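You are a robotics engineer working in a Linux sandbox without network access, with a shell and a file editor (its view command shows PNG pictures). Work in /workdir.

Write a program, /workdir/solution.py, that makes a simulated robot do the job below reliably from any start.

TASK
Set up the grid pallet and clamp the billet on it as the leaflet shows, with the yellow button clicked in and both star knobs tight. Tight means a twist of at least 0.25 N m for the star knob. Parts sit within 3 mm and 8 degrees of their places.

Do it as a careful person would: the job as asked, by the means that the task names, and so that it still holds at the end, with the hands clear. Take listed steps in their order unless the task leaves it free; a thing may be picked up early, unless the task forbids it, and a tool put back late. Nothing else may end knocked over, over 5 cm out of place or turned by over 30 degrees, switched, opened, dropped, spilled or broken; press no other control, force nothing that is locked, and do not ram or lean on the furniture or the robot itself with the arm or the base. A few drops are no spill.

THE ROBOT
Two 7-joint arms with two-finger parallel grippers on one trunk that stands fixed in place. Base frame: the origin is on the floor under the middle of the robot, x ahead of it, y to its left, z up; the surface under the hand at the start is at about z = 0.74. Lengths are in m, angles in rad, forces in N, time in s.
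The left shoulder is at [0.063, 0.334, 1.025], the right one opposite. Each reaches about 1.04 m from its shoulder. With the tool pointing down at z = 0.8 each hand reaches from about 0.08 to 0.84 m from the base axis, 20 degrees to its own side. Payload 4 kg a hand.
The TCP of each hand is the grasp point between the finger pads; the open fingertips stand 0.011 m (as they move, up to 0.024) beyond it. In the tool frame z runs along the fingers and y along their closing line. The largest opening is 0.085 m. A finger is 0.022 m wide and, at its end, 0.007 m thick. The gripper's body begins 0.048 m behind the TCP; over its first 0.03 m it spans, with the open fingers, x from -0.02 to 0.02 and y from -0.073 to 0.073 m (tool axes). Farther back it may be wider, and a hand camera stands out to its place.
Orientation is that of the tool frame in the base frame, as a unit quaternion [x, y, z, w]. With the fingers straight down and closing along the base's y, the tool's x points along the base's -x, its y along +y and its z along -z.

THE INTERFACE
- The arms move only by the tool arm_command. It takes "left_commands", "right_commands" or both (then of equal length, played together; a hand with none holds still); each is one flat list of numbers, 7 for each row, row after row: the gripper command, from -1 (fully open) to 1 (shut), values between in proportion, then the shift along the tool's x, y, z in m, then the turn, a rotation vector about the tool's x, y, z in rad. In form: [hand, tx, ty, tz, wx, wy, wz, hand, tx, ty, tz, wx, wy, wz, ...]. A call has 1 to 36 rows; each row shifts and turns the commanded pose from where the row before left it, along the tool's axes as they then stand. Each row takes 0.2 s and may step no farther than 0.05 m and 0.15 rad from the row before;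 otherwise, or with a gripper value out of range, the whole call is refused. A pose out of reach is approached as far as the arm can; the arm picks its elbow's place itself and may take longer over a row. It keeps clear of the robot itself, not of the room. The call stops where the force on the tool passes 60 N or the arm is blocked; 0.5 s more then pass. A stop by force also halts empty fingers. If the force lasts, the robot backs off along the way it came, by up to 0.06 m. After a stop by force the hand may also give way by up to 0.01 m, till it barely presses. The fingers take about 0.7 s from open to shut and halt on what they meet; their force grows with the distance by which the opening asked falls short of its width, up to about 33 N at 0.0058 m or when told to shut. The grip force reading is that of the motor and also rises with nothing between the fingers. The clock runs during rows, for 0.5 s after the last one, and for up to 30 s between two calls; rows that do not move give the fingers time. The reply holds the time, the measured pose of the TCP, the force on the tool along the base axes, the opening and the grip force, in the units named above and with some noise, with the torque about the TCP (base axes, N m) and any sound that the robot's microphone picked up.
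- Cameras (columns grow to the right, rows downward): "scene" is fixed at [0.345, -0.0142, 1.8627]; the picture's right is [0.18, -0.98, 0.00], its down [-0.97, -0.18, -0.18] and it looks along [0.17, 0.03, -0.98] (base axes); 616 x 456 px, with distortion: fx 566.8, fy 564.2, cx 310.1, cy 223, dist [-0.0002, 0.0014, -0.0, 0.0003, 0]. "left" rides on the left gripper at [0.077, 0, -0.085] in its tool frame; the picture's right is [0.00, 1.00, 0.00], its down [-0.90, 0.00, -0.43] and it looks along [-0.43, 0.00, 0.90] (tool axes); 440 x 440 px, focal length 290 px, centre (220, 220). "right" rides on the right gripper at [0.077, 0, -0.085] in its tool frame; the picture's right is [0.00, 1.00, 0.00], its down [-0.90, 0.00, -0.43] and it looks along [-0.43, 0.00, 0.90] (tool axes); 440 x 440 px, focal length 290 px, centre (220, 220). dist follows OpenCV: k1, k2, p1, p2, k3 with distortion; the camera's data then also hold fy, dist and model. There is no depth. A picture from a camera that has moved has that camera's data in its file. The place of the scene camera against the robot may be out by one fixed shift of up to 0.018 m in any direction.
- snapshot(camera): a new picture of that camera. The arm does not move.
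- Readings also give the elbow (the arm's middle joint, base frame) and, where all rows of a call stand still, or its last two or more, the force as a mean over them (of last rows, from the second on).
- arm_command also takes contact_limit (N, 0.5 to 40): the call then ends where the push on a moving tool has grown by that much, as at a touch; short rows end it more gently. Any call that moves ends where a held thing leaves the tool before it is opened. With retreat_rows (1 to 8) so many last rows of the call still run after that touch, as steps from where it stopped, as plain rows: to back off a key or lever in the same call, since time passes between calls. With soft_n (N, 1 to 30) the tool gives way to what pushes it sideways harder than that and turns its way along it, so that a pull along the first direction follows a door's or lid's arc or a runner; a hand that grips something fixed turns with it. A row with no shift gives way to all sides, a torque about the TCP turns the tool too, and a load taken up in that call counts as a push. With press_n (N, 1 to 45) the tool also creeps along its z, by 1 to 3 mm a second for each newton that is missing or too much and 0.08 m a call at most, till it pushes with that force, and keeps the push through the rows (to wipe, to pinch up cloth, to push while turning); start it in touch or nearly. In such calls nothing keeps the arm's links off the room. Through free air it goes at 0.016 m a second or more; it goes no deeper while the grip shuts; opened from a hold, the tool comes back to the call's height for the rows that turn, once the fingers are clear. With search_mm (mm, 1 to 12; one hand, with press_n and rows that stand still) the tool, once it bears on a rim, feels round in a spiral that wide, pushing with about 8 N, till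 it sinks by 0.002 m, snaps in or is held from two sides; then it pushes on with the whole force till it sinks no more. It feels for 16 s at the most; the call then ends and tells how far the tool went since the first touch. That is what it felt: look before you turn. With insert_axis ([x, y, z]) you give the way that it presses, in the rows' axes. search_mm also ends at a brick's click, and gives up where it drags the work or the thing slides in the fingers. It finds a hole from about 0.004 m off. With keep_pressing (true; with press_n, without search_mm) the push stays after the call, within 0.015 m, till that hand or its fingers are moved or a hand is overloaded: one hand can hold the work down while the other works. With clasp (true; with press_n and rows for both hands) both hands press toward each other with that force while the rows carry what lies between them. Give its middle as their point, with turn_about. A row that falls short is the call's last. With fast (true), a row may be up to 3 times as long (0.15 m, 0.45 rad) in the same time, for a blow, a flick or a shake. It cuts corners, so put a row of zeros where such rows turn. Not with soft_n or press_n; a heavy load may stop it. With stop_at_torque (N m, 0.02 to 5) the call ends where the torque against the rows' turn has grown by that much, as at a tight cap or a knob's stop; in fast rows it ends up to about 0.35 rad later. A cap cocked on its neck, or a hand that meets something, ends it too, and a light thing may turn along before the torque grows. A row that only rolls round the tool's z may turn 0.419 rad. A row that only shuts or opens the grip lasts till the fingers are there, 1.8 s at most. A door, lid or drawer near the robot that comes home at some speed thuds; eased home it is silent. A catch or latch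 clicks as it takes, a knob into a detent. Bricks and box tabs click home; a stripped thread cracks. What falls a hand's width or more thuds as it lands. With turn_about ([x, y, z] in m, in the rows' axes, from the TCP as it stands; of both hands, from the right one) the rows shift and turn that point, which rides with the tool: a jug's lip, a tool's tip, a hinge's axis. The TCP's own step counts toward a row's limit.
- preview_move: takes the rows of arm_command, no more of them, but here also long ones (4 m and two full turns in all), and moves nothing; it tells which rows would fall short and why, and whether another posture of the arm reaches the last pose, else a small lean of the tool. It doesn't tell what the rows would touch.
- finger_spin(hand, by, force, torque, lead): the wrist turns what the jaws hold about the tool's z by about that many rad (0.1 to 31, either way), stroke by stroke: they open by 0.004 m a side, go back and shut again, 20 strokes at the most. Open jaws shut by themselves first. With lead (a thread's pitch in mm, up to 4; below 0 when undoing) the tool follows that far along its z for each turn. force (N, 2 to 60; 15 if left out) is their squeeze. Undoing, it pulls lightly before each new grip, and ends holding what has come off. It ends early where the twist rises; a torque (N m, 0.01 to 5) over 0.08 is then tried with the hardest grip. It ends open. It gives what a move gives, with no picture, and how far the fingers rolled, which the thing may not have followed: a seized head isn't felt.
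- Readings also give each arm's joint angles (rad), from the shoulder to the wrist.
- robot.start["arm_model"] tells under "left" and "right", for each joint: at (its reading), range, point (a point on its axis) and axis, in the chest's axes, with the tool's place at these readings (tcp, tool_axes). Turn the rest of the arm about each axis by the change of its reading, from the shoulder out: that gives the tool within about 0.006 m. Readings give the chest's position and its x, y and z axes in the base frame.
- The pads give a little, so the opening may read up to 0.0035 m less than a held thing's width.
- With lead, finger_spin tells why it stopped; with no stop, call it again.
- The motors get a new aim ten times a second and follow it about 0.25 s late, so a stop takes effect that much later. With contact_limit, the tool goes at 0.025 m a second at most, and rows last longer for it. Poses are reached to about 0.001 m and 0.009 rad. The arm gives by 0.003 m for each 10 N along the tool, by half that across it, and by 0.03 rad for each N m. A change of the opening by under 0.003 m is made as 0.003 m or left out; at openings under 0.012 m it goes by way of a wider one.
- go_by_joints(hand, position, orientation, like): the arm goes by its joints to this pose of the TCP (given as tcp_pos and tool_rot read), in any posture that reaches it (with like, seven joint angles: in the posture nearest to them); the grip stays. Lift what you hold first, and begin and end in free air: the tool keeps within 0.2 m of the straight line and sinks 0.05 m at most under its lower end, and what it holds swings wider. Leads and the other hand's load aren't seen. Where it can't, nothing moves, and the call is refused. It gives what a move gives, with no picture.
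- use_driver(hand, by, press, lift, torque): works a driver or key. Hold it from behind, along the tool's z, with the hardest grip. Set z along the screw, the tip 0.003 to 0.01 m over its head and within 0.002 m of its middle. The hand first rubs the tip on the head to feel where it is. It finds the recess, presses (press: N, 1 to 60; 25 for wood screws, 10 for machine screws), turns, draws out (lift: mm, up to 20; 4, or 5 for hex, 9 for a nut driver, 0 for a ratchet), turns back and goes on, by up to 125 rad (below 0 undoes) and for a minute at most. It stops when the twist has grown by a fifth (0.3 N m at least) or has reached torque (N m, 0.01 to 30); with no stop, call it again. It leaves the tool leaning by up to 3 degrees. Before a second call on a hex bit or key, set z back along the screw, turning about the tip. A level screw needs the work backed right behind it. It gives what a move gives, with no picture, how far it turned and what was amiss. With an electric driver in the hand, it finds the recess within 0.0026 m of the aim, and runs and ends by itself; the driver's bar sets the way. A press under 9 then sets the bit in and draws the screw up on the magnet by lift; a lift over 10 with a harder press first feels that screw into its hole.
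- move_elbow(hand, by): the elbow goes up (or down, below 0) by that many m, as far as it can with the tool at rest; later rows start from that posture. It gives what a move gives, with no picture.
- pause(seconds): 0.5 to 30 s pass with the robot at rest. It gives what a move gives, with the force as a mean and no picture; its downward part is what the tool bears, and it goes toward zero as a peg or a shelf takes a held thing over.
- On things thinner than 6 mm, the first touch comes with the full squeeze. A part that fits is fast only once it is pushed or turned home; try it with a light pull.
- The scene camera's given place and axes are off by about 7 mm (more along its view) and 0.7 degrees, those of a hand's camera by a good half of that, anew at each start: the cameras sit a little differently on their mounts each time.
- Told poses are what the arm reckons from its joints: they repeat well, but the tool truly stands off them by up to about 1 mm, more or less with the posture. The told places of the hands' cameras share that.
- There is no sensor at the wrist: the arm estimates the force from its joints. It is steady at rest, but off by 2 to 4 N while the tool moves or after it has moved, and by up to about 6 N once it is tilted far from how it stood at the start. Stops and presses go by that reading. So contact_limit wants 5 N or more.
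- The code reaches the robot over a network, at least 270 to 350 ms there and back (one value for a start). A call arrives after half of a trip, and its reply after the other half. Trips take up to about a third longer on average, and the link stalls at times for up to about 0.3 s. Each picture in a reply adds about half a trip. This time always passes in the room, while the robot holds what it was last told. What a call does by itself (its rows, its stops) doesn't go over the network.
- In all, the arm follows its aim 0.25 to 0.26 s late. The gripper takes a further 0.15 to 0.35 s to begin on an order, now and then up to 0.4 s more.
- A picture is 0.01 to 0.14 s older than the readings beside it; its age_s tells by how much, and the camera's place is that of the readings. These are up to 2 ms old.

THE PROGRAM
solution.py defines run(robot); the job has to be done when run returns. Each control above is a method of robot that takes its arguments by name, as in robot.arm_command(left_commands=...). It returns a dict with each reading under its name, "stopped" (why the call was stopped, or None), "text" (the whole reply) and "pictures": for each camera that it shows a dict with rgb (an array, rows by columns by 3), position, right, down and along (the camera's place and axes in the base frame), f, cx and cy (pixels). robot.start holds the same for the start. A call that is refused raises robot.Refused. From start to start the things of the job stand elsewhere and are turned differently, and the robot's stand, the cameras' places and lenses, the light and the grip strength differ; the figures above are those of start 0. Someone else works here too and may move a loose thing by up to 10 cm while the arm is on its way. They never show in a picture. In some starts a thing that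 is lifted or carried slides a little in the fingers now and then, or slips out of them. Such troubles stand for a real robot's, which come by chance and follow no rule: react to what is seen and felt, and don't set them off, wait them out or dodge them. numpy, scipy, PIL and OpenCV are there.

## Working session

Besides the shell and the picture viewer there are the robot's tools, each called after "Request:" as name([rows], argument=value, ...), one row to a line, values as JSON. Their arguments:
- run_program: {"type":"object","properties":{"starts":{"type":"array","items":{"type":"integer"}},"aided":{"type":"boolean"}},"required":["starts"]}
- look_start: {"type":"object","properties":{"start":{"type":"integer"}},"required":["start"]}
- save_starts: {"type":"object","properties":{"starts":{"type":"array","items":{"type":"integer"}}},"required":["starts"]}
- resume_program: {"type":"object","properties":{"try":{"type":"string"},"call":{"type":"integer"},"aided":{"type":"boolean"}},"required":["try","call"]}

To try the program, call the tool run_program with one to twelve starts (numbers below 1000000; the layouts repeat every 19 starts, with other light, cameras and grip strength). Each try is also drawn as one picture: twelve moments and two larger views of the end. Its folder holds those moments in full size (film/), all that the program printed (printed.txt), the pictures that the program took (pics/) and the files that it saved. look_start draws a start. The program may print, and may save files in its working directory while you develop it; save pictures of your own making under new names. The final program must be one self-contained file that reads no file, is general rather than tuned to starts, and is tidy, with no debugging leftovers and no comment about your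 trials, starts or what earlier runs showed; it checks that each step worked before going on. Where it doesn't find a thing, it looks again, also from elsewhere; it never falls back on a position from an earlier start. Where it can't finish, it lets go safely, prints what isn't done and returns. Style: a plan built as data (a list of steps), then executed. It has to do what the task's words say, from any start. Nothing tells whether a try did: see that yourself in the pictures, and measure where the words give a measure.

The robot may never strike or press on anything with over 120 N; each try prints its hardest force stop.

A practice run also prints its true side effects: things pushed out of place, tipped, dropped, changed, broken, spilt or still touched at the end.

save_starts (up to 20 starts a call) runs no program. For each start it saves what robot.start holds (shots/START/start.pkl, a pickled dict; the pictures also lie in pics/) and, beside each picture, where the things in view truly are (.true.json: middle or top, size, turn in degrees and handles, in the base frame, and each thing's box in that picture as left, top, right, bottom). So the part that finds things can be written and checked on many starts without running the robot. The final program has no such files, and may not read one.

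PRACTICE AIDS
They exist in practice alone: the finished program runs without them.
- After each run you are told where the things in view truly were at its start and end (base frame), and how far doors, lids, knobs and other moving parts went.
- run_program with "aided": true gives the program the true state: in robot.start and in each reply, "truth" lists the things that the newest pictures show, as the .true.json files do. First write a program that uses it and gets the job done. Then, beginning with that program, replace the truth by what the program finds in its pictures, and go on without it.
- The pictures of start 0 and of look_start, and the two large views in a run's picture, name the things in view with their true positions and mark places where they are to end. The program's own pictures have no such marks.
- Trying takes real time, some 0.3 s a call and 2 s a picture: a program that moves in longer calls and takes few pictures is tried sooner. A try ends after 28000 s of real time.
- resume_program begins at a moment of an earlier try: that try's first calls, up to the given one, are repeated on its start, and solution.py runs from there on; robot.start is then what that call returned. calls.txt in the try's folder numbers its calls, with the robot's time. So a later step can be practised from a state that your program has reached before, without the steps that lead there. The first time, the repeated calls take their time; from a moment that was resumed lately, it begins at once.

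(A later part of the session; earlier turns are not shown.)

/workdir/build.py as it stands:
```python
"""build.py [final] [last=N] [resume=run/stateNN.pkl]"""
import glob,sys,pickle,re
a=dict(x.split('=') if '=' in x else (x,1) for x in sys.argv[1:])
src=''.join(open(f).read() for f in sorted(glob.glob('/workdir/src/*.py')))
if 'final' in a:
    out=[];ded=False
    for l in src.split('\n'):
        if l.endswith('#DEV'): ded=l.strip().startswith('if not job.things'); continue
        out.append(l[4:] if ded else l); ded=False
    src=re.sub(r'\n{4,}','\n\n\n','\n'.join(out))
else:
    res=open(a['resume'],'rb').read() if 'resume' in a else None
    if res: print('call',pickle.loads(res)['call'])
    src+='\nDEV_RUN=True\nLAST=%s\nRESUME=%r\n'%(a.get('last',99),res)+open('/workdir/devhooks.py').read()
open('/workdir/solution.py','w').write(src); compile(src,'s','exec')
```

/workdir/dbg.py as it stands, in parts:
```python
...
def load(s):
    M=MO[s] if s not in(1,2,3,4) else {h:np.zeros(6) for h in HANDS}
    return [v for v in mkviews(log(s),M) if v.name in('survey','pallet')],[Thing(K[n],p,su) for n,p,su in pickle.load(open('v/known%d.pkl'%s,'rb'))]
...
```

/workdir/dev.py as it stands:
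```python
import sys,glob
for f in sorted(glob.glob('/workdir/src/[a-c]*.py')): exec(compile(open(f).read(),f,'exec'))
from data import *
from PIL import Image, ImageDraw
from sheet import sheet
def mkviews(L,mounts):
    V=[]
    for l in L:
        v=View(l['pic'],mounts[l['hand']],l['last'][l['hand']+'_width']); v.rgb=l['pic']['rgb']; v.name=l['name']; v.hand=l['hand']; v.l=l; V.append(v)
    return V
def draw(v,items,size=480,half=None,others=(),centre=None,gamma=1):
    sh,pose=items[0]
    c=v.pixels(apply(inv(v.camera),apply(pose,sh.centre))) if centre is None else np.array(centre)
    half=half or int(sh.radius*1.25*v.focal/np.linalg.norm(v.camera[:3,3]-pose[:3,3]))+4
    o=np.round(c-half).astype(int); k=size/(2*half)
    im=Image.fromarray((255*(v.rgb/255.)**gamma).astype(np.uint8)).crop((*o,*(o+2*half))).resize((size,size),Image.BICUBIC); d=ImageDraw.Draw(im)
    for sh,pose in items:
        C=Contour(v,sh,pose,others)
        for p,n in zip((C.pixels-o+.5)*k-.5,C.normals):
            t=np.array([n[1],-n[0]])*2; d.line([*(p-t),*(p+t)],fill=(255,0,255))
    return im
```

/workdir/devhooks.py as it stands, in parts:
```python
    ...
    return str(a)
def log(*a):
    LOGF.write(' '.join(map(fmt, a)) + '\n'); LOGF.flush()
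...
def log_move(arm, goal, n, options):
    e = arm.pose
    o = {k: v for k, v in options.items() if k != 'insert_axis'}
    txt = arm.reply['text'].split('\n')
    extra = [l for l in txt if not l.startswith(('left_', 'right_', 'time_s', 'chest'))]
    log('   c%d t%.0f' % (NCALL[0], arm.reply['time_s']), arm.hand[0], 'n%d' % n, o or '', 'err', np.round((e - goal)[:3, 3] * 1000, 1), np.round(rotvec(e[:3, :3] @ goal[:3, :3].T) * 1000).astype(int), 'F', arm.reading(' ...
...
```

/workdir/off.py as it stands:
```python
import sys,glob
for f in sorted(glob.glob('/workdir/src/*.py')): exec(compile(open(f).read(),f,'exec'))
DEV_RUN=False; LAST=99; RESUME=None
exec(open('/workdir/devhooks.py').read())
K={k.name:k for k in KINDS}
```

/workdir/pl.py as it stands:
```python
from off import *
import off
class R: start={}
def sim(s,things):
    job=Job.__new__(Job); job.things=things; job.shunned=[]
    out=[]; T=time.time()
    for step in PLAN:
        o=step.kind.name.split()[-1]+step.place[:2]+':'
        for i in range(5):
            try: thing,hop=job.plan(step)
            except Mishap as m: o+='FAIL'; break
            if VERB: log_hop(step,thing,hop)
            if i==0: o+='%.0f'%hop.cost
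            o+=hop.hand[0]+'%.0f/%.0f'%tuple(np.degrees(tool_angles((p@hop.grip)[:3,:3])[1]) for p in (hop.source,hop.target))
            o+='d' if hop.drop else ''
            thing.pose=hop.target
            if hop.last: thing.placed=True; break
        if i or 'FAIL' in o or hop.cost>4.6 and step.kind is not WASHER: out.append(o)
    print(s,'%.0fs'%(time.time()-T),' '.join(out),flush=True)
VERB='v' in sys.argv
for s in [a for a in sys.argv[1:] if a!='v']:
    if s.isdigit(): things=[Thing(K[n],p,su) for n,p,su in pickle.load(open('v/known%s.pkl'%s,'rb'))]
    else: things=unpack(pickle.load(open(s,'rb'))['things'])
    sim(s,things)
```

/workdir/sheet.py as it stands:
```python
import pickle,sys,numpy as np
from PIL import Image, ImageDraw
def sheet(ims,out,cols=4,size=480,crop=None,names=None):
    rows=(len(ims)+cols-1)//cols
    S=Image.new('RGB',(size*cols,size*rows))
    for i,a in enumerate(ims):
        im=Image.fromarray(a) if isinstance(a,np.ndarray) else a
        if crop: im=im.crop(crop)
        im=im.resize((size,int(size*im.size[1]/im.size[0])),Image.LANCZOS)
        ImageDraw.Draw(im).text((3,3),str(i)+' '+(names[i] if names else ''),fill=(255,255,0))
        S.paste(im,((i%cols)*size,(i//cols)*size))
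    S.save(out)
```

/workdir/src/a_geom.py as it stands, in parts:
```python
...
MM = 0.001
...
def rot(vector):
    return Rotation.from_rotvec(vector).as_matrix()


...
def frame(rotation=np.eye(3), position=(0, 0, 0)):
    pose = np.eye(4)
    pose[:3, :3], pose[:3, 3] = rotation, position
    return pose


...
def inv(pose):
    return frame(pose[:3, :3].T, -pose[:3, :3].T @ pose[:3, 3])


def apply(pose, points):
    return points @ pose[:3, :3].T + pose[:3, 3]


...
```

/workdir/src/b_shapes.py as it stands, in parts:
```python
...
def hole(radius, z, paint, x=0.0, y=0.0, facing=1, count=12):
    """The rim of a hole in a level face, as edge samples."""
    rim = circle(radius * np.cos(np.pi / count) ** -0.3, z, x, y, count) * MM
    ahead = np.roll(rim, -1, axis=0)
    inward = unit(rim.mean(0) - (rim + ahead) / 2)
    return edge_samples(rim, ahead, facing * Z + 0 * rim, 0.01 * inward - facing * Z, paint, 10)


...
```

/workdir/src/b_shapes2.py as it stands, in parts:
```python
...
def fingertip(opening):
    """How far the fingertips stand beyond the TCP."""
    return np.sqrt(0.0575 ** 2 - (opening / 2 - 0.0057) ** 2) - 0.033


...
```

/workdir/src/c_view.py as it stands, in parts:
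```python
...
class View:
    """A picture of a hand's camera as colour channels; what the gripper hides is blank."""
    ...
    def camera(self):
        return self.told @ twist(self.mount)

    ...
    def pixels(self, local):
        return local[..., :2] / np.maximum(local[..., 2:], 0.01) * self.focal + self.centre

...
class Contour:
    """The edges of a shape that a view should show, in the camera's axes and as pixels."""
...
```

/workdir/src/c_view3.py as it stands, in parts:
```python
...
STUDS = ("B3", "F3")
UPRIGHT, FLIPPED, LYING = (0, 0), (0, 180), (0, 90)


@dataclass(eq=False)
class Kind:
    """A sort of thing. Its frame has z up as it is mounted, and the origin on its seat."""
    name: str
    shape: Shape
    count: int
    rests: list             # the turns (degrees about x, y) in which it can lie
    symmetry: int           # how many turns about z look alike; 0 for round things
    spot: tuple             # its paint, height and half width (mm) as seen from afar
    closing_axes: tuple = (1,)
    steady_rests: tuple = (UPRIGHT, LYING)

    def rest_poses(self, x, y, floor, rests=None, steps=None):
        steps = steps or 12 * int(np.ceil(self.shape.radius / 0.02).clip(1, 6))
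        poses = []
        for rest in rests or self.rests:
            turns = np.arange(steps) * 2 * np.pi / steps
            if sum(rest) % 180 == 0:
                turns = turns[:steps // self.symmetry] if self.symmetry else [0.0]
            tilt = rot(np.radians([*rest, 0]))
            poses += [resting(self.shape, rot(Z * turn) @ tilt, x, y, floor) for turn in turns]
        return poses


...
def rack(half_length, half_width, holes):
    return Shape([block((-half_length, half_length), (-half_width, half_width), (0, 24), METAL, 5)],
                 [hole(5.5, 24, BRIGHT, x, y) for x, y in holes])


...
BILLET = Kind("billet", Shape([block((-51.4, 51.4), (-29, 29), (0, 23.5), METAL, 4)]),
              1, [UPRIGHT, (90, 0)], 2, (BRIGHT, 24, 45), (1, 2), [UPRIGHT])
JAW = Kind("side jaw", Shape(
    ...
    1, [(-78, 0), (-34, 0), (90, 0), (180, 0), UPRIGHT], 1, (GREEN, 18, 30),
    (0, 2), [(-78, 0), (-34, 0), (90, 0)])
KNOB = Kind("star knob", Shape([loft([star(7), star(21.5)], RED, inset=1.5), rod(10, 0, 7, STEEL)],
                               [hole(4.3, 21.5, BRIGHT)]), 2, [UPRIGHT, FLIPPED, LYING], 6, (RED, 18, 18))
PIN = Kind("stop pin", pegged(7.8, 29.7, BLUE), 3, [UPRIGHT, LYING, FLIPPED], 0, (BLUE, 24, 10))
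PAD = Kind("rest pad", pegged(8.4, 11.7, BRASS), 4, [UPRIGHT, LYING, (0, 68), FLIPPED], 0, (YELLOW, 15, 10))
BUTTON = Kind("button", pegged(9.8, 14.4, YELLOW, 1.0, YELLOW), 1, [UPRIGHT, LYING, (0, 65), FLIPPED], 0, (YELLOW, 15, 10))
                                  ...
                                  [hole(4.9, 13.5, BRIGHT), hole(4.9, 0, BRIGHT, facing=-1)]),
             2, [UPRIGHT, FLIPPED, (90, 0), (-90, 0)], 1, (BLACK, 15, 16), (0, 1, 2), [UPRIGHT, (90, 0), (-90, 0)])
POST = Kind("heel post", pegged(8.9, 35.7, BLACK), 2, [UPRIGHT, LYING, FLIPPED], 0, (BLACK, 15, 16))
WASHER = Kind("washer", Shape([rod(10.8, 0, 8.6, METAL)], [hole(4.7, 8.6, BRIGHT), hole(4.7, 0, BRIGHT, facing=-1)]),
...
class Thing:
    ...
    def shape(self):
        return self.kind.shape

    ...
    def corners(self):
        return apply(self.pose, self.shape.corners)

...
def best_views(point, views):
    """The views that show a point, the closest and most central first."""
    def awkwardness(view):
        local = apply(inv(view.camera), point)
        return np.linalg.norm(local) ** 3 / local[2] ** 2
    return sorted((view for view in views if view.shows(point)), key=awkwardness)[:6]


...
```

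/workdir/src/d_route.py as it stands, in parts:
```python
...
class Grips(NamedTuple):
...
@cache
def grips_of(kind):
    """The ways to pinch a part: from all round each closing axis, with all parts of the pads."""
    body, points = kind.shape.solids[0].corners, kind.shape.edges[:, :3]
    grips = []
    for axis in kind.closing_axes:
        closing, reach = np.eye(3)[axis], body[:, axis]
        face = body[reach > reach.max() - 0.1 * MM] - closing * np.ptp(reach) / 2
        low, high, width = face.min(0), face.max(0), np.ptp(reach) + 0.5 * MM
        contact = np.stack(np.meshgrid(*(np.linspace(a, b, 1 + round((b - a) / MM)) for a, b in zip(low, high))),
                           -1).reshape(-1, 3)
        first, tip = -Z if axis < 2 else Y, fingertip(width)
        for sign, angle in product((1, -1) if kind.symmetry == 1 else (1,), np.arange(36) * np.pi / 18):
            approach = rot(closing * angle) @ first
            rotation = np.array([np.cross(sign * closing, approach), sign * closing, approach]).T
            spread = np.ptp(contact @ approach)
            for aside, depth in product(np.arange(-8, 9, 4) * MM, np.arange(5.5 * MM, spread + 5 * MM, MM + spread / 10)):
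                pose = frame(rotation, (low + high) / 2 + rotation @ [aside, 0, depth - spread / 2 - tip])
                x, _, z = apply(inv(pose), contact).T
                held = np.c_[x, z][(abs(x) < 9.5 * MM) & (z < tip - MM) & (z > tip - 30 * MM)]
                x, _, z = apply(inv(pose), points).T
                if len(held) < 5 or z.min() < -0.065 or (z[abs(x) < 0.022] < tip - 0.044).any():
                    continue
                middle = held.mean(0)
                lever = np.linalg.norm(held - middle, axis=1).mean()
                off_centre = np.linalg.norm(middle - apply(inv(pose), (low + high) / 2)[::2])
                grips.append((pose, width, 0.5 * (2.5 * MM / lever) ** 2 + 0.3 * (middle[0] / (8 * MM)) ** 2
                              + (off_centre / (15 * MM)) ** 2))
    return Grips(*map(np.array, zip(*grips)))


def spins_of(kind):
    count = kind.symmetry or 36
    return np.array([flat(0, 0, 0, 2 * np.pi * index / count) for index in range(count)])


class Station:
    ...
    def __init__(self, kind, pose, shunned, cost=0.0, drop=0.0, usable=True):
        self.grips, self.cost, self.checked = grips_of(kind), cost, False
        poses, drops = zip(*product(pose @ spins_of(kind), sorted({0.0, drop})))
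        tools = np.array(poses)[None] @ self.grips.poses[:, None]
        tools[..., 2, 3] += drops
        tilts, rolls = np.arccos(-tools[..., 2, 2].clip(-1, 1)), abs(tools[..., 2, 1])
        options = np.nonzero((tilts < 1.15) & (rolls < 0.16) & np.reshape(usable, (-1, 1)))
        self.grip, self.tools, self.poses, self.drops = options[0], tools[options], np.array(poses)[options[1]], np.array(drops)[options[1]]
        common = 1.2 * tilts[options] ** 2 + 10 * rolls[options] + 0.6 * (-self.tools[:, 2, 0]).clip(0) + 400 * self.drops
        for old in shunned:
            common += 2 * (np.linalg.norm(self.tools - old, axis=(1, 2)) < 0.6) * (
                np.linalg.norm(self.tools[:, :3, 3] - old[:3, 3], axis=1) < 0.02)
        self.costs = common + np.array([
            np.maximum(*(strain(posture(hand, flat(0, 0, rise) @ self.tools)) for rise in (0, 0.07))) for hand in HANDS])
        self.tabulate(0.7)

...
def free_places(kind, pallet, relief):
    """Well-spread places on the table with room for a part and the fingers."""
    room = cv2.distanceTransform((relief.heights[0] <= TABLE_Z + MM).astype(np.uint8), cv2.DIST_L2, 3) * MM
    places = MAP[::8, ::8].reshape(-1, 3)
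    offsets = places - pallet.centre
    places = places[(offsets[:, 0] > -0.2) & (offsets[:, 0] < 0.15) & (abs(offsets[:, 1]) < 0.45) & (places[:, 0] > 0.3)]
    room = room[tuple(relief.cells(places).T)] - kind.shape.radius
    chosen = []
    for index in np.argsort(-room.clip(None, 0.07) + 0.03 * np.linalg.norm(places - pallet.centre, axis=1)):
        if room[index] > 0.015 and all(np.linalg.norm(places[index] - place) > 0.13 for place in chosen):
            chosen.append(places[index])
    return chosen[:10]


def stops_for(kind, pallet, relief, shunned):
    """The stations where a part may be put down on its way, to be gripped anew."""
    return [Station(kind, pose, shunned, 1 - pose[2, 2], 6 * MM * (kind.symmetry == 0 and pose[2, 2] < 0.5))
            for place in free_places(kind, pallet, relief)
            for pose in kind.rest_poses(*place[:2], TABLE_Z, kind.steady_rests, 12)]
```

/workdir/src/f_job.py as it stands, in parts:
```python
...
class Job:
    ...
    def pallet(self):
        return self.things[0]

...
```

View /workdir/v/a.png

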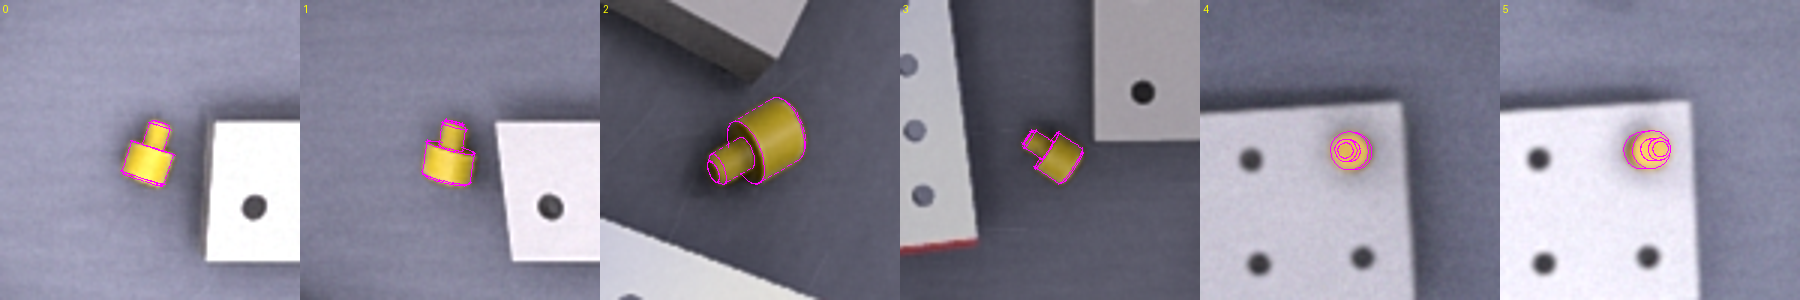

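```bash
cd /workdir; export OMP_NUM_THREADS=1 OPENBLAS_NUM_THREADS=1
python3 - <<'E'
p='src/d_route.py'; s=open(p).read()
a=s.index('@cache\ndef grips_of'); b=s.index('def spins_of')
s=s[:a]+'''def pinches(shape, body, axis, signs, angles):
    """The grips on a body of a shape that close along an axis: from all round it, with all parts of the pads."""
    closing, reach = np.eye(3)[axis], body[:, axis]
    faces = [body[abs(reach - end) < 0.1 * MM] + closing * (np.ptp(reach) / 2 + reach.min() - end)
             for end in (reach.min(), reach.max())]
    low, high = np.maximum(*(face.min(0) for face in faces)), np.minimum(*(face.max(0) for face in faces))
    contact = np.stack(np.meshgrid(*(np.linspace(a, b, 1 + round(abs(b - a) / MM)) for a, b in zip(low, high))), -1).reshape(-1, 3)
    width = np.ptp(reach) + 0.5 * MM
    tip = fingertip(width)
    for sign, angle in product(signs, angles):
        approach = rot(closing * angle) @ (-Z if axis < 2 else X)
        rotation = np.array([np.cross(sign * closing, approach), sign * closing, approach]).T
        spread = np.ptp(contact @ approach)
        for aside, depth in product(np.arange(-8, 9, 4) * MM, np.arange(5.5 * MM, spread + 7 * MM, MM + spread / 10)):
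            pose = frame(rotation, (low + high) / 2 + rotation @ [aside, 0, depth - spread / 2 - tip])
            x, _, z = apply(inv(pose), contact).T
            held = np.c_[x, z][(abs(x) < 9.5 * MM) & (z < tip - MM) & (z > tip - 30 * MM)]
            x, y, z = apply(inv(pose), shape.edges[:, :3]).T
            in_the_way = ((z < -0.065) | (z < tip - 0.044) & (abs(x) < 0.022)
                          | (abs(y) > width / 2) & (abs(x) < 0.0125) & (z < tip + 1.5 * MM))
            if len(held) >= 5 and not in_the_way.any():
                middle = held.mean(0)
                lever = np.linalg.norm(held - middle, axis=1).mean()
                off_centre = np.linalg.norm(middle - apply(inv(pose), shape.solids[0].corners.mean(0))[::2])
                yield pose, width, 0.5 * (2.5 * MM / lever) ** 2 + 0.3 * (middle[0] / (8 * MM)) ** 2 + (off_centre / (15 * MM)) ** 2


@cache
def grips_of(kind):
    grips = []
    for solids, axis, cost in kind.handles:
        body = np.concatenate([kind.shape.solids[index].corners for index in solids])
        signs = (1, -1) if kind.symmetry == 1 or axis == 2 else (1,)
        angles = np.arange(1 if axis == 2 and not kind.symmetry else 36) * np.pi / 18
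        grips += [(pose, width, own + cost) for pose, width, own in pinches(kind.shape, body, axis, signs, angles)]
    return Grips(*map(np.array, zip(*grips)))


'''+s[b:]
open(p,'w').write(s)
p='src/c_view3.py'; s=open(p).read()
s=s.replace("    closing_axes: tuple = (1,)\n","    handles: tuple = (ACROSS,)\n")
s=s.replace("UPRIGHT, FLIPPED, LYING = (0, 0), (0, 180), (0, 90)\n","""UPRIGHT, FLIPPED, LYING = (0, 0), (0, 180), (0, 90)
# Ways to pinch a part: which of its solids, along which axis, and at what extra cost.
ENDWISE, ACROSS, FLATWISE = ([0], 0, 0.0), ([0], 1, 0.0), ([0], 2, 0.5)
PEG_HANDLES = (ACROSS, ([1], 1, 1.0), ([0, 1], 2, 1.0))
""")
s=s.replace("(BRIGHT, 24, 45), (1, 2), [UPRIGHT])","(BRIGHT, 24, 45), (ACROSS, FLATWISE), [UPRIGHT])").replace("    (0, 2), [(-78","    (ENDWISE, FLATWISE), [(-78").replace("(0, 1, 2), [UPRIGHT","(ENDWISE, ACROSS, FLATWISE), [UPRIGHT")
s=s.replace("(BLUE, 24, 10))","(BLUE, 24, 10), PEG_HANDLES)").replace("(YELLOW, 15, 10))","(YELLOW, 15, 10), PEG_HANDLES)").replace("0, (BLACK, 15, 16))","0, (BLACK, 15, 16), PEG_HANDLES)")
open(p,'w').write(s)
E
cat > t10.py <<'E'
from dbg import *
for s in (0,6,12,15):
    V,known=load(s)
    for t in known:
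        if 'rack' not in t.kind.name and t.kind is not BILLET: continue
        vs=best_views(t.centre,V); o=[k for k in known if k is not t]
        m=fit(t.shape,t.pose,vs,np.diag([.01,.01,.02,.002,.002,.3]),(4,3,2,1.5,1.5),o)
        print(s,t.kind.name,round(t.support,2),round(m.support,2),'z %.4f'%m.pose[2,3],'pallet %.4f'%(known[0].pose[2,3]-.025))
E
python3 t10.py > v/o2.txt & timeout 550 python3 pl.py 14 15 6 11 v | grep -v "^HOP.*\(pin\|knob\|wash\|clamp\|billet\|post\| C3\| E3\| C2\)"; wait; cat v/o2.txt
```

```text
HOP c0 rest pad E2 left last cost 4.7 from [0.703 0.301 0.75 ] [-20.  10.  -0.] to [ 0.561 -0.193  0.763] [ 5. 10.  0.] w17
HOP c0 button G5 right stop cost 13.6 from [ 0.447 -0.353  0.75 ] [-107.    0.    0.] to [ 0.709 -0.543  0.75 ] [-30.  -0.   0.] w26
HOP c0 button G5 right last cost 8.1 from [ 0.708 -0.544  0.75 ] [60. 60.  0.] to [ 0.656 -0.245  0.763] [-65. -30.  -0.] w20
HOP c0 side jaw C1 and E1 left last cost 5.6 from [ 0.373 -0.237  0.753] [144. -28.  -0.] to [ 0.528 -0.166  0.763] [ 5. 50.  0.] w84
14 21s padE2:5l10/10 buttonG5:14r0/-0r60/-30d jawC1:6l-28/50
HOP c0 button G5 right stop cost 13.9 from [ 0.617 -0.309  0.75 ] [-34.   0.  -0.] to [0.451 0.289 0.75 ] [30. 10.  0.] w26
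HOP c0 button G5 right last cost 8.1 from [0.452 0.288 0.75 ] [120.  60.   0.] to [ 0.72  -0.238  0.764] [-104.  -30.   -0.] w20
HOP c0 side jaw C1 and E1 right stop cost 7.9 from [ 0.736 -0.545  0.754] [-49.   2.   0.] to [0.596 0.278 0.751] [90. 46.  0.] w84
HOP c0 side jaw C1 and E1 left last cost 3.6 from [0.596 0.288 0.754] [ 90. -14.   0.] to [ 0.591 -0.161  0.764] [ 6. 20. -0.] w84
15 23s padE2:FAIL buttonG5:14r0/10r60/-30d jawC1:8r2/46l-14/20
HOP c0 rest pad E2 right stop cost 20.6 from [0.436 0.27  0.751] [-10.  60.   0.] to [ 0.628 -0.528  0.748] [ 60. -30.   0.] w17
HOP c0 rest pad E2 right last cost 10.2 from [ 0.628 -0.528  0.748] [60. 60.  0.] to [ 0.452 -0.112  0.765] [144. -30.   0.] w17
HOP c0 button G5 right stop cost 12.9 from [ 0.42 -0.33  0.75] [ 23. -10.   0.] to [ 0.628 -0.21   0.75 ] [-90. -10.   0.] w20
HOP c0 button G5 left last cost 8.3 from [ 0.628 -0.208  0.75 ] [-90.  60.  -0.] to [ 0.535 -0.182  0.765] [ 64. -30.   0.] w20
HOP c0 side jaw C1 and E1 right last cost 8.0 from [ 0.379 -0.468  0.753] [-153.   28.   -0.] to [ 0.425 -0.079  0.765] [174. -50.   0.] w84
6 25s padE2:21r60/-30dr60/-30d buttonG5:13r-10/-10l60/-30d jawC1:8r28/-50
HOP c0 rest pad E2 left last cost 6.6 from [0.695 0.352 0.747] [-3. 18. -0.] to [ 0.499 -0.01   0.764] [-140.  -50.    0.] w17
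HOP c0 button G5 right stop cost 10.3 from [ 0.378 -0.192  0.75 ] [-25. -30.   0.] to [0.676 0.16  0.751] [90. 60.  0.] w20
HOP c0 button G5 left last cost 3.6 from [0.676 0.16  0.753] [90. -0.  0.] to [ 0.589 -0.07   0.764] [-60.   0.   0.] w20
HOP c0 side jaw C1 and E1 left last cost 5.9 from [ 0.321 -0.062  0.754] [-178.   48.   -0.] to [0.47  0.02  0.764] [180. -30.   0.] w84
11 14s padC2:5l-10/-10 padE2:7l18/-50 postG3:6l-30/60 buttonG5:10r-30/60l-0/0 jawC1:6l48/-30
0 big rack 0.91 0.91 z 0.7373 pallet 0.7395
0 big rack 0.77 0.76 z 0.7375 pallet 0.7395
0 small rack 0.89 0.89 z 0.7371 pallet 0.7395
0 billet 0.74 0.74 z 0.7387 pallet 0.7395
6 big rack 0.88 0.88 z 0.7374 pallet 0.7398
6 big rack 0.85 0.86 z 0.7365 pallet 0.7398
6 small rack 0.87 0.89 z 0.7359 pallet 0.7398
6 billet 0.87 0.87 z 0.7384 pallet 0.7398
12 big rack 0.81 0.8 z 0.7373 pallet 0.7413
12 big rack 0.74 0.76 z 0.7371 pallet 0.7413
12 small rack 0.91 0.91 z 0.7412 pallet 0.7413
12 billet 0.66 0.68 z 0.7427 pallet 0.7413
15 big rack 0.9 0.9 z 0.7370 pallet 0.7393
15 big rack 0.83 0.86 z 0.7375 pallet 0.7393
15 small rack 0.91 0.91 z 0.7367 pallet 0.7393
15 billet 0.87 0.87 z 0.7386 pallet 0.7393
```

```bash
cd /workdir; export OMP_NUM_THREADS=1 OPENBLAS_NUM_THREADS=1
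python3 - <<'E'
p='src/c_view3.py'; s=open(p).read()
s=s.replace("(0, 24), METAL, 5)]","(0, 22), METAL, 5)]").replace("hole(5.5, 24, BRIGHT","hole(5.5, 22, BRIGHT")
open(p,'w').write(s)
p='src/d_route.py'; s=open(p).read()
s=s.replace("1 - pose[2, 2], 6 * MM *","1 - pose[2, 2] + np.linalg.norm(place - pallet.centre), 8 * MM *").replace("abs(offsets[:, 1]) < 0.45","abs(offsets[:, 1]) < 0.4").replace("400 * self.drops","0.9 * (self.drops > 0) + 150 * self.drops")
open(p,'w').write(s)
E
python3 build.py last=3
```

```text
(no output)
```

Request:
run_program(starts=[1,2,3,4])

```text
start 1: the program ran to its end; ended at 271 s after 128 calls; force stops 0; side effects: none; picture: runs/011_start1/film.png
truly, at the start (base frame, m): grid pallet middle [0.501, -0.069, 0.788], turned -90.0 degrees; rest pad middle [0.443, 0.26, 0.751], turned -37.0 degrees; rest pad middle [0.653, 0.031, 0.751], turned -68.0 degrees; rest pad middle [0.316, 0.142, 0.76], turned -56.0 degrees; rest pad middle [0.649, -0.075, 0.751], turned 167.0 degrees; stop pin middle [0.413, -0.247, 0.76], turned -63.0 degrees; stop pin middle [0.522, -0.26, 0.76], turned -161.0 degrees; stop pin middle [0.671, -0.383, 0.76], turned 1.0 degrees; heel post middle [0.356, 0.145, 0.764], turned -54.0 degrees; heel post middle [0.411, 0.175, 0.764], turned -59.0 degrees; aluminium billet middle [0.339, 0.032, 0.752], turned -99.0 degrees; side jaw middle [0.454, -0.407, 0.755], turned 92.0 degrees; strap clamp middle [0.65, 0.322, 0.747], turned -42.0 degrees; thick washer middle [0.309, 0.146, 0.744], turned -161.0 degrees; strap clamp middle [0.458, 0.107, 0.747], turned 179.0 degrees; thick washer middle [0.364, 0.204, 0.744], turned 46.0 degrees
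truly, at the end (base frame, m): grid pallet middle [0.501, -0.069, 0.788], turned -90.0 degrees; rest pad middle [0.472, -0.039, 0.766], turned 33.0 degrees; rest pad middle [0.502, -0.039, 0.766], turned 126.0 degrees; rest pad middle [0.502, -0.099, 0.766], turned 67.0 degrees; stop pin middle [0.413, -0.247, 0.76], turned -63.0 degrees; stop pin middle [0.671, -0.383, 0.76], turned 1.0 degrees; aluminium billet middle [0.339, 0.032, 0.752], turned -99.0 degrees; side jaw middle [0.454, -0.407, 0.755], turned 92.0 degrees; strap clamp middle [0.65, 0.322, 0.747], turned -42.0 degrees; thick washer middle [0.309, 0.146, 0.744], turned -161.0 degrees; strap clamp middle [0.458, 0.107, 0.747], turned 179.0 degrees; star knob middle [0.362, -0.284, 0.751], turned 29.0 degrees; star knob middle [0.502, -0.519, 0.751], turned 5.0 degrees; data button middle [0.678, -0.217, 0.75], turned -88.0 degrees; jaw holder middle [0.38, -0.38, 0.751], turned -90.0 degrees; pin holder middle [0.57, -0.35, 0.751], turned -90.0 degrees
rest pad to E3: the rest pad lies otherwise than it seemed

start 2: the program ran to its end; ended at 268 s after 122 calls; force stops 0; side effects: none; picture: runs/011_start2/film.png
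truly, at the start (base frame, m): grid pallet middle [0.569, -0.073, 0.788], turned -92.0 degrees; rest pad middle [0.435, 0.15, 0.751], turned -173.0 degrees; rest pad middle [0.484, 0.243, 0.751], turned 73.0 degrees; rest pad middle [0.34, 0.082, 0.751], turned -16.0 degrees; rest pad middle [0.402, 0.014, 0.751], turned 65.0 degrees; stop pin middle [0.351, -0.256, 0.76], turned -126.0 degrees; stop pin middle [0.689, -0.292, 0.76], turned -16.0 degrees; stop pin middle [0.6, -0.229, 0.76], turned 38.0 degrees; heel post middle [0.485, 0.297, 0.764], turned 37.0 degrees; heel post middle [0.339, 0.039, 0.764], turned -36.0 degrees; aluminium billet middle [0.397, -0.109, 0.752], turned -159.0 degrees; side jaw middle [0.738, -0.397, 0.755], turned -22.0 degrees; strap clamp middle [0.515, 0.113, 0.747], turned 120.0 degrees; thick washer middle [0.739, 0.208, 0.744], turned -58.0 degrees; strap clamp middle [0.811, 0.153, 0.747], turned 53.0 degrees; thick washer middle [0.543, 0.384, 0.744], turned -60.0 degrees
truly, at the end (base frame, m): grid pallet middle [0.569, -0.073, 0.788], turned -92.0 degrees; rest pad middle [0.572, -0.043, 0.766], turned 174.0 degrees; rest pad middle [0.568, -0.103, 0.766], turned -126.0 degrees; rest pad middle [0.34, 0.082, 0.751], turned -16.0 degrees; rest pad middle [0.542, -0.042, 0.766], turned 102.0 degrees; stop pin middle [0.351, -0.256, 0.76], turned -126.0 degrees; stop pin middle [0.689, -0.292, 0.76], turned -16.0 degrees; stop pin middle [0.6, -0.229, 0.76], turned 38.0 degrees; heel post middle [0.485, 0.297, 0.764], turned 37.0 degrees; heel post middle [0.339, 0.039, 0.764], turned -36.0 degrees; aluminium billet middle [0.397, -0.109, 0.752], turned -159.0 degrees; side jaw middle [0.738, -0.397, 0.755], turned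 -22.0 degrees; strap clamp middle [0.515, 0.113, 0.747], turned 120.0 degrees; thick washer middle [0.739, 0.208, 0.744], turned -58.0 degrees; strap clamp middle [0.811, 0.153, 0.747], turned 53.0 degrees; thick washer middle [0.543, 0.384, 0.744], turned -60.0 degrees

start 3: the program ran to its end; ended at 227 s after 79 calls; force stops 0; side effects: none; picture: runs/011_start3/film.png
truly, at the start (base frame, m): grid pallet middle [0.5, -0.064, 0.788], turned 151.0 degrees; rest pad middle [0.76, 0.148, 0.754], turned 64.0 degrees; rest pad middle [0.336, 0.371, 0.751], turned 63.0 degrees; rest pad middle [0.251, 0.306, 0.751], turned 55.0 degrees; rest pad middle [0.346, 0.324, 0.751], turned -164.0 degrees; stop pin middle [0.626, -0.403, 0.76], turned -38.0 degrees; stop pin middle [0.511, -0.234, 0.76], turned 75.0 degrees; stop pin middle [0.355, -0.292, 0.76], turned 19.0 degrees; heel post middle [0.357, 0.221, 0.764], turned -94.0 degrees; heel post middle [0.381, 0.137, 0.764], turned -112.0 degrees; aluminium billet middle [0.29, -0.035, 0.752], turned 116.0 degrees; side jaw middle [0.362, -0.527, 0.755], turned -164.0 degrees; strap clamp middle [0.754, 0.212, 0.747], turned -5.0 degrees; thick washer middle [0.605, 0.172, 0.744], turned -73.0 degrees; strap clamp middle [0.595, 0.338, 0.747], turned 65.0 degrees; thick washer middle [0.378, 0.382, 0.744], turned 172.0 degrees
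truly, at the end (base frame, m): grid pallet middle [0.5, -0.064, 0.788], turned 151.0 degrees; rest pad middle [0.76, 0.148, 0.754], turned 64.0 degrees; rest pad middle [0.336, 0.371, 0.751], turned 63.0 degrees; rest pad middle [0.302, 0.224, 0.749], turned 32.0 degrees; rest pad middle [0.525, -0.08, 0.766], turned 68.0 degrees; stop pin middle [0.626, -0.403, 0.76], turned -38.0 degrees; stop pin middle [0.511, -0.234, 0.76], turned 75.0 degrees; stop pin middle [0.355, -0.292, 0.76], turned 19.0 degrees; heel post middle [0.357, 0.221, 0.764], turned -94.0 degrees; heel post middle [0.381, 0.137, 0.764], turned -112.0 degrees; aluminium billet middle [0.29, -0.035, 0.752], turned 116.0 degrees; side jaw middle [0.362, -0.527, 0.755], turned -164.0 degrees; strap clamp middle [0.754, 0.212, 0.747], turned -5.0 degrees; thick washer middle [0.605, 0.172, 0.744], turned -73.0 degrees; strap clamp middle [0.595, 0.338, 0.747], turned 65.0 degrees; thick washer middle [0.378, 0.382, 0.744], turned 172.0 degrees
rest pad to C3: the rest pad isn't where it was
rest pad to E3: no way to bring a rest pad there
rest pad to E3: no way to bring a rest pad there
rest pad to E3: no way to bring a rest pad there
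rest pad to E3: no way to bring a rest pad there
rest pad to E3: no way to bring a rest pad there
rest pad to E3: no way to bring a rest pad there
rest pad to E3: no way to bring a rest pad there
rest pad to E3: no way to bring a rest pad there

start 4: the program ran to its end; ended at 248 s after 119 calls; force stops 0; side effects: none; picture: runs/011_start4/film.png
truly, at the start (base frame, m): grid pallet middle [0.663, -0.22, 0.788], turned 114.0 degrees; rest pad middle [0.61, 0.001, 0.751], turned 138.0 degrees; rest pad middle [0.584, 0.269, 0.751], turned -102.0 degrees; rest pad middle [0.503, -0.136, 0.751], turned 145.0 degrees; rest pad middle [0.577, 0.132, 0.751], turned 154.0 degrees; stop pin middle [0.548, -0.573, 0.76], turned -68.0 degrees; stop pin middle [0.691, -0.573, 0.76], turned 108.0 degrees; stop pin middle [0.432, -0.38, 0.76], turned 67.0 degrees; heel post middle [0.736, 0.217, 0.764], turned 33.0 degrees; heel post middle [0.41, -0.063, 0.764], turned 61.0 degrees; aluminium billet middle [0.479, -0.296, 0.752], turned 83.0 degrees; side jaw middle [0.595, -0.466, 0.756], turned 92.0 degrees; strap clamp middle [0.47, -0.017, 0.747], turned 175.0 degrees; thick washer middle [0.46, 0.047, 0.744], turned -103.0 degrees; strap clamp middle [0.403, -0.205, 0.747], turned 73.0 degrees; thick washer middle [0.725, -0.045, 0.744], turned -42.0 degrees
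truly, at the end (base frame, m): grid pallet middle [0.663, -0.22, 0.788], turned 114.0 degrees; rest pad middle [0.584, 0.269, 0.751], turned -102.0 degrees; rest pad middle [0.649, -0.193, 0.766], turned -61.0 degrees; stop pin middle [0.548, -0.573, 0.76], turned -68.0 degrees; stop pin middle [0.691, -0.573, 0.76], turned 108.0 degrees; stop pin middle [0.432, -0.38, 0.76], turned 67.0 degrees; heel post middle [0.736, 0.217, 0.764], turned 33.0 degrees; heel post middle [0.41, -0.063, 0.764], turned 61.0 degrees; aluminium billet middle [0.479, -0.296, 0.752], turned 83.0 degrees; side jaw middle [0.595, -0.466, 0.756], turned 92.0 degrees; strap clamp middle [0.47, -0.017, 0.747], turned 175.0 degrees; thick washer middle [0.46, 0.047, 0.744], turned -103.0 degrees; strap clamp middle [0.403, -0.205, 0.747], turned 73.0 degrees; thick washer middle [0.725, -0.045, 0.744], turned -42.0 degrees; star knob middle [0.432, -0.124, 0.751], turned -147.0 degrees; star knob middle [0.599, -0.585, 0.751], turned 6.0 degrees
```

```bash
cd /workdir; grep -v "^   c" runs/011_start1/log.txt | head -40; sed -n '/STEP 0/,/STEP 1/p' runs/011_start1/log.txt | cut -c1-330; sed -n '/STEP 0/,$p' runs/011_start3/log.txt | grep -v "^   c"
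```

```text
elbow [ 0.133  0.38   0.129  1.593 -0.052  1.169 -2.869]
travel 47 3.298 0.000
elbow [ 1.122  0.22  -0.541  1.648 -0.068  1.058  0.637]
travel 13 0.650 0.000
elbow [ 0.796 -0.014 -0.696  1.885 -0.049  0.97   0.115]
travel 13 0.650 0.000
elbow [-0.346  0.129 -0.26   1.738  0.239  1.044 -0.7  ]
travel 13 0.650 0.000
travel 13 0.650 0.000
travel 13 0.650 0.000
travel 29 1.450 0.000
elbow [-0.124  0.438 -0.286  1.417  0.126  1.302  2.721]
travel 47 2.924 0.000
travel 13 0.650 0.000
travel 11 0.550 0.000
travel 13 0.650 0.000
travel 13 0.650 0.000
travel 13 0.650 0.000
travel 17 0.850 0.000
   pallet [ 0.503 -0.072  0.787] tilt 0 yaw -90 s0.90
travel 35 1.750 0.000
travel 15 0.784 0.000
travel 13 0.765 0.000
elbow [-0.55   0.805 -0.4    1.094  0.318  1.197 -0.199]
travel 23 1.150 0.000
calibrated left [ 0.642  2.644 -2.085  0.818 -8.453 -3.205] 0.920 [ 0.503 -0.069  0.765]
elbow [-0.55   0.775 -0.026  1.131 -0.302  1.25   1.667]
travel 39 1.950 0.000
elbow [-0.19   0.229 -0.497  1.646  0.147  1.197 -0.316]
travel 35 1.750 0.000
travel 21 1.050 0.000
travel 5 0.250 0.000
travel 23 1.150 0.000
calibrated right [-1.104  2.709  4.594 -7.944  1.965 -0.552] 0.897 [ 0.502 -0.068  0.765]
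   pallet [ 0.5   -0.068  0.788] tilt 0 yaw -90 s0.90
   leaflet [ 0.81  -0.047  0.883] tilt 0 yaw 7 s0.88
   big rack [0.57  0.19  0.751] tilt 0 yaw 90 s0.92
   big rack [ 0.57  -0.349  0.751] tilt 0 yaw 90 s0.89
   small rack [ 0.38  -0.379  0.751] tilt 0 yaw 90 s0.86
   billet [0.339 0.031 0.751] tilt 0 yaw 81 s0.86
STEP 0 call 51 real 170
HOP c51 rest pad C3 left last cost 4.2 from [0.653 0.031 0.751] [71.  0. -0.] to [ 0.502 -0.038  0.765] [-90.   0.  -0.] w17
elbow [ 0.974  0.599 -0.394  1.503 -0.099  1.061  1.559]
travel 27 1.350 0.000
   c53 t144 r n13  err [ 0.2  0.5 -2.5] [4 3 3] F [ 1. -2.  2.] w85.2 q [-0.1  0.2 -0.6  1.6  0.2  1.2 -0.3] right joints allow a turn about the tool's z of: [4.363, -2.793]
elbow [ 0.298  0.223  0.353  1.63  -0.101  1.199  0.276]
travel 35 1.865 0.000
   c55 t150 l n17  err [1.5 0.  1.6] [-2  1  5] F [-1.  0. -1.] w25.7 q [-0.8  1.2  0.4  0.5  0.   1.5 -1.9] left joints allow a turn about the tool's z of: [5.061, -1.222]
travel 9 0.530 0.000
   c57 t153 l n4  err [-0.4 -0.9  0.6] [-3  0 -3] F [-1. -0.  1.] w25.7 q [-0.5  1.1  0.2  0.9 -0.2  1.2 -1.6] left joints allow a turn about the tool's z of: [5.061, -1.571]
 fit#0 pick rest pad s0.76 d [ 0.3 -0.7 -0.3] r [-0.  -0.  -1.5]
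   c59 t155 l n1  err [0.3 0.3 0. ] [-2  0 -3] F [-2. -1.  1.] w25.7 q [-0.5  1.1  0.2  0.9 -0.2  1.2 -1.6] left joints allow a turn about the tool's z of: [5.061, -1.571]
   c60 t156 l n1  err [ 0.5 -0.2 -0.2] [ 4 -2  2] F [-0. -0. -1.] w25.7 q [-0.5  1.1  0.2  0.9 -0.2  1.2 -1.6] left joints allow a turn about the tool's z of: [5.061, -1.571]
   c61 t157 l n3 {'contact_limit': 7} err [-0.6  0.2 -0.5] [5 1 4] F [-1. -1.  1.] w25.7 q [-0.5  1.1  0.2  0.9 -0.2  1.2 -1.6] left joints allow a turn about the tool's z of: [5.061, -1.571]
   c62 t158 l n1  err [0.1 0.1 0.3] [-8  1  0] F [-2. -0.  2.] w18.0 q [-0.5  1.1  0.2  0.9 -0.2  1.2 -1.6] left joints allow a turn about the tool's z of: [5.061, -1.571]
   c63 t160 l n2  err [-0.4  0.3  0.1] [ 1 -2  0] F [-1. -0. -2.] w18.0 q [-0.5  1.1  0.2  0.9 -0.2  1.2 -1.6] left joints allow a turn about the tool's z of: [5.061, -1.571]
travel 43 3.011 0.079
   c64 t166 l n27  err [ 0.1 -0.3  0.5] [ 5  0 -3] F [-0. -1.  0.] w17.5 q [-0.5  0.9 -0.4  1.3  0.4  1.   0.6] left joints allow a turn about the tool's z of: [2.793, -4.538]
 fit#1 held rest pad s0.54 d [-0.1  0.  -0.6] r [ 0.   1.6 -0. ]
 fit#2 pallet pallet s0.91 d [ 0.7 -0.2 -0.5] r [-0.1 -0.4  0.1]
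   c66 t167 l n1  err [-0.1  0.4  0.2] [-3  3 -3] F [-2. -1.  3.] w17.5 q [-0.5  0.9 -0.4  1.3  0.4  1.   0.6] left joints allow a turn about the tool's z of: [2.793, -4.538]
   c67 t168 l n1  err [-0.5  0.   0.2] [4 1 5] F [-2. -2. -0.] w17.5 q [-0.5  0.9 -0.4  1.3  0.4  1.   0.6] left joints allow a turn about the tool's z of: [2.793, -4.538]
   c68 t169 l n1  err [ 0.8  0.4 -0.2] [-7 -5 -3] F [-1. -1.  0.] w17.5 q [-0.5  0.9 -0.4  1.3  0.4  1.   0.6] left joints allow a turn about the tool's z of: [2.793, -4.538]
   c69 t170 l n1  err [-0.8 -1.  -0.1] [ 6  0 -6] F [-2. -1.  0.] w17.5 q [-0.5  0.9 -0.4  1.3  0.4  1.   0.6] left joints allow a turn about the tool's z of: [2.793, -4.538]
   c70 t171 l n1  err [ 1.   0.3 -0.3] [-6  2  5] F [-1. -1.  1.] w17.5 q [-0.5  0.9 -0.4  1.3  0.4  1.   0.6] left joints allow a turn about the tool's z of: [2.793, -4.538]
   c71 t174 l n8 {'contact_limit': 6} err [-0.1  0.8  1. ] [ 3  0 -3] F [-2.  1.  4.] w17.5 q [-0.5  0.9 -0.4  1.3  0.4  1.   0.6] left joints allow a turn about the tool's z of: [2.793, -4.538]
seated at [-0.085  0.839  0.045]
   c72 t175 l n1  err [ 0.  -0.3 -1.4] [0 0 0] F [-1.  0.  1.] w25.7 q [-0.5  0.9 -0.4  1.3  0.4  1.   0.6] left joints allow a turn about the tool's z of: [2.793, -4.538]
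   c73 t177 l n3  err [-0.1 -0.2  0.3] [0 0 0] F [-1. -0. -1.] w25.7 q [-0.5  0.9 -0.4  1.3  0.4  1.1  0.6] left joints allow a turn about the tool's z of: [2.793, -4.538]
 fit#3 pallet pallet s0.91 d [ 0.  -0.1  0. ] r [-0.  -0.1 -0. ]
 fit#4 placed rest pad s0.65 d [ 0.1 -3.2  4.4] r [ 0.1 -0.  -0.2]
STEP 1 call 74 real 235
STEP 0 call 51 real 198
HOP c51 rest pad C3 right last cost 4.4 from [0.251 0.305 0.751] [11. -0.  0.] to [ 0.525 -0.081  0.766] [-29.  -0.  -0.] w17
elbow [ 0.972  0.592 -0.38   1.513 -0.101  1.049  1.559]
travel 25 1.689 0.000
travel 5 0.883 0.000
 fit#0 pick rest pad s0.01 d [ 6.7 -2.2 -3.2] r [ 52.8  53.  -78.9]
MISHAP the rest pad isn't where it was
HOP c56 rest pad C3 right last cost 4.5 from [0.346 0.323 0.751] [100.  10.   0.] to [ 0.525 -0.081  0.766] [-29.  10.  -0.] w17
travel 25 1.447 0.000
elbow [ 0.953  0.892  0.075  1.319  0.426  0.635 -1.061]
travel 7 0.351 0.000
 fit#1 pick rest pad s0.75 d [ 0.1 -0.8 -0.3] r [-0.   0.  -2.7]
travel 35 2.579 0.078
 fit#2 held rest pad s0.38 d [-0.1  0.3 -0.1] r [0.  0.4 0. ]
 fit#3 pallet pallet s0.94 d [-0.3 -0.  -0.6] r [-0.1 -0.1  0. ]
seated at [-2.026  2.076 -1.498]
 fit#4 pallet pallet s0.95 d [ 0.  -0.1 -0.1] r [-0.  0. -0.]
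 fit#5 placed rest pad s0.64 d [ 1.  -0.8  3.1] r [ 0.   0.  -1.5]
STEP 1 call 76 real 270
MISHAP no way to bring a rest pad there
MISHAP no way to bring a rest pad there
MISHAP no way to bring a rest pad there
MISHAP no way to bring a rest pad there
MISHAP no way to bring a rest pad there
MISHAP no way to bring a rest pad there
MISHAP no way to bring a rest pad there
MISHAP no way to bring a rest pad there
travel 3 0.150 0.000
elbow [ 0.838  0.731 -0.429  1.621  0.202  0.757  0.887]
travel 29 1.469 0.049
END real 295
```

```bash
cd /workdir; export OMP_NUM_THREADS=1 OPENBLAS_NUM_THREADS=1
sed -i "s/if not l.startswith(('left_', 'right_', 'time_s', 'chest'))/if not l.startswith(('left_', 'right_', 'time_s', 'chest', 'left joints', 'right joints'))/; s/^def log(\*a):/def log(*a):\n    if a[0] in ('travel','elbow'): a = ('   c',) + a/" devhooks.py
cat > fv.py <<'E'
"""fv.py run fit fit ... -> v/a.png"""
from off import *
import json
from PIL import Image, ImageDraw
from sheet import sheet
class Run:
    def __init__(s,name):
        s.dir=glob.glob('/workdir/runs/*%s*'%name if '_' not in name else '/workdir/runs/'+name)[0]
        s.V,s.F=pickle.load(open(s.dir+'/fits.pkl','rb')); s.cache={}
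        s.files=[f for f in sorted(glob.glob(s.dir+'/pics/*.png'),key=lambda f:int(os.path.basename(f).split('_')[0])) if not os.path.basename(f).startswith('000')][-len(s.V):]
    def view(s,i):
        if i not in s.cache:
            f=s.files[i]; j=json.load(open(f[:-3]+'json')); m=s.V[i]
            j['rgb']=np.array(Image.open(f).convert('RGB'))
            v=View(j,m['mount'],m['opening']); v.rgb=j['rgb']; v.index=i; s.cache[i]=v
        return s.cache[i]
    def views(s,f): return [s.view(i) for i in f['views']]
def overlay(v,shape,poses,others=(),size=300,label='',half=None):
    pose=poses[-1]
    c=v.pixels(apply(inv(v.camera),apply(pose,shape.centre))); half=half or int(shape.radius*1.4*v.focal/np.linalg.norm(v.camera[:3,3]-pose[:3,3]))+8
    if half>200: half=220; c=np.array([220,220])
    o=np.round(c-half).astype(int); k=size/(2*half)
    im=Image.fromarray((255*(v.rgb/255.)**0.8).astype(np.uint8)).crop((*o,*(o+2*half))).resize((size,size),Image.BICUBIC); d=ImageDraw.Draw(im)
    for pose,col in zip(poses[::-1],[(255,0,255),(0,255,255)]):
        C=Contour(v,shape,pose,others)
        for p,n in zip((C.pixels-o+.5)*k-.5,C.normals):
            t=np.array([n[1],-n[0]])*(2 if col[0] else 0.4); d.line([*(p-t),*(p+t)],fill=col)
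    d.text((3,15),label,fill=(255,255,255)); return im
if __name__=='__main__':
    ims=[]
    for a in sys.argv[1:]:
        if '_' in a: R=Run(a); continue
        f=R.F[int(a)]
        ims+=[overlay(v,K[f['kind']].shape,[f['prior'],f['pose']],label='#%s %s'%(a,f['label'])) for v in R.views(f)]
    sheet(ims,'v/a.png',min(len(ims),5),300)
E
cat runs/011_start1/pics/003*.json runs/011_start1/pics/004*.json | head -c 700; echo; grep "fit#" runs/011_start1/log.txt | grep -v pallet;  grep -h "seated" runs/011_start*/log.txt; sed -n '/calibrated right/,/STEP 0/p' runs/011_start3/log.txt | grep -v "^   c"; python3 fv.py 011_start1 0 1 4 5 6 7 10
```

```text
{"position": [0.4996, -0.0795, 1.1595], "right": [-0.0042, -1.0, 0.0018], "down": [-0.9898, 0.0044, 0.1422], "along": [-0.1422, -0.0012, -0.9898], "f": 290.2, "cx": 220.0, "cy": 220.0, "age_s": 0.142}
 fit#0 pick rest pad s0.76 d [ 0.3 -0.7 -0.3] r [-0.  -0.  -1.5]
 fit#1 held rest pad s0.54 d [-0.1  0.  -0.6] r [ 0.   1.6 -0. ]
 fit#4 placed rest pad s0.65 d [ 0.1 -3.2  4.4] r [ 0.1 -0.  -0.2]
 fit#5 pick rest pad s0.64 d [2.4 1.1 7.1] r [-3.   1.4  2. ]
 fit#6 pick rest pad s0.74 d [0.5 0.2 1.1] r [ 0.  -0.   0.5]
 fit#7 held rest pad s0.43 d [0.3 0.2 9.6] r [0.  1.3 0. ]
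 fit#10 placed rest pad s0.66 d [ 0.1  1.3 -2.1] r [-0.1 -0.  -0.5]
 fit#11 pick rest pad s0.76 d [-0.1  0.7 -0.3] r [-0.   0.  -0.5]
 fit#12 held rest pad s0.64 d [-0.6  0.  -1.4] r [-0.   1.8  0. ]
 fit#15 placed rest pad s0.75 d [-1.6 -0.7 -1.7] r [ 0.  -0.   0.3]
seated at [-0.085  0.839  0.045]
seated at [-0.571 -0.254 -1.222]
seated at [-0.562  0.348  0.759]
seated at [-0.665  0.048  1.499]
seated at [ 0.426 -0.325 -0.832]
seated at [ 0.434 -0.171  0.499]
seated at [-2.026  2.076 -1.498]
seated at [ 0.049  0.367 -0.432]
seated at [0.402 0.018 0.771]
seated at [ 0.096  0.371 -0.046]
calibrated right [ 0.774 -1.314  1.722  1.95  -1.935  5.206] 0.905 [ 0.499 -0.067  0.766]
   pallet [ 0.5   -0.066  0.788] tilt 0 yaw 151 s0.77
   leaflet [ 0.752 -0.054  0.883] tilt 0 yaw -4 s0.83
   big rack [0.52  0.189 0.75 ] tilt 0 yaw 90 s0.89
   big rack [ 0.52  -0.351  0.751] tilt 0 yaw 90 s0.89
   small rack [ 0.37  -0.415  0.751] tilt 0 yaw 115 s0.88
   billet [ 0.29  -0.036  0.752] tilt 0 yaw 117 s0.75
   side jaw [ 0.361 -0.528  0.755] tilt 78 yaw -164 s0.76
   star knob [ 0.311 -0.2    0.75 ] tilt 0 yaw 24 s0.79
   star knob [ 0.288 -0.272  0.751] tilt 0 yaw 15 s0.75
   stop pin [ 0.626 -0.404  0.761] tilt 0 yaw -1 s0.84
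   stop pin [ 0.355 -0.294  0.76 ] tilt 0 yaw -1 s0.79
   stop pin [ 0.511 -0.234  0.761] tilt 0 yaw 2 s0.70
   button [ 0.374 -0.23   0.75 ] tilt 90 yaw -111 s0.62
   rest pad [0.251 0.305 0.751] tilt 0 yaw 1 s0.72
   rest pad [0.346 0.323 0.751] tilt 0 yaw 0 s0.66
   strap clamp [0.595 0.338 0.746] tilt 0 yaw -115 s0.78
   strap clamp [0.755 0.212 0.746] tilt 0 yaw 174 s0.77
   heel post [0.381 0.136 0.763] tilt 0 yaw 1 s0.82
   heel post [0.357 0.22  0.763] tilt 0 yaw 2 s0.73
   washer [0.605 0.171 0.743] tilt 0 yaw -1 s0.80
   washer [0.378 0.381 0.744] tilt 0 yaw 0 s0.74
STEP 0 call 51 real 198cat: 'runs/011_start1/pics/003*.json': No such file or directory
```

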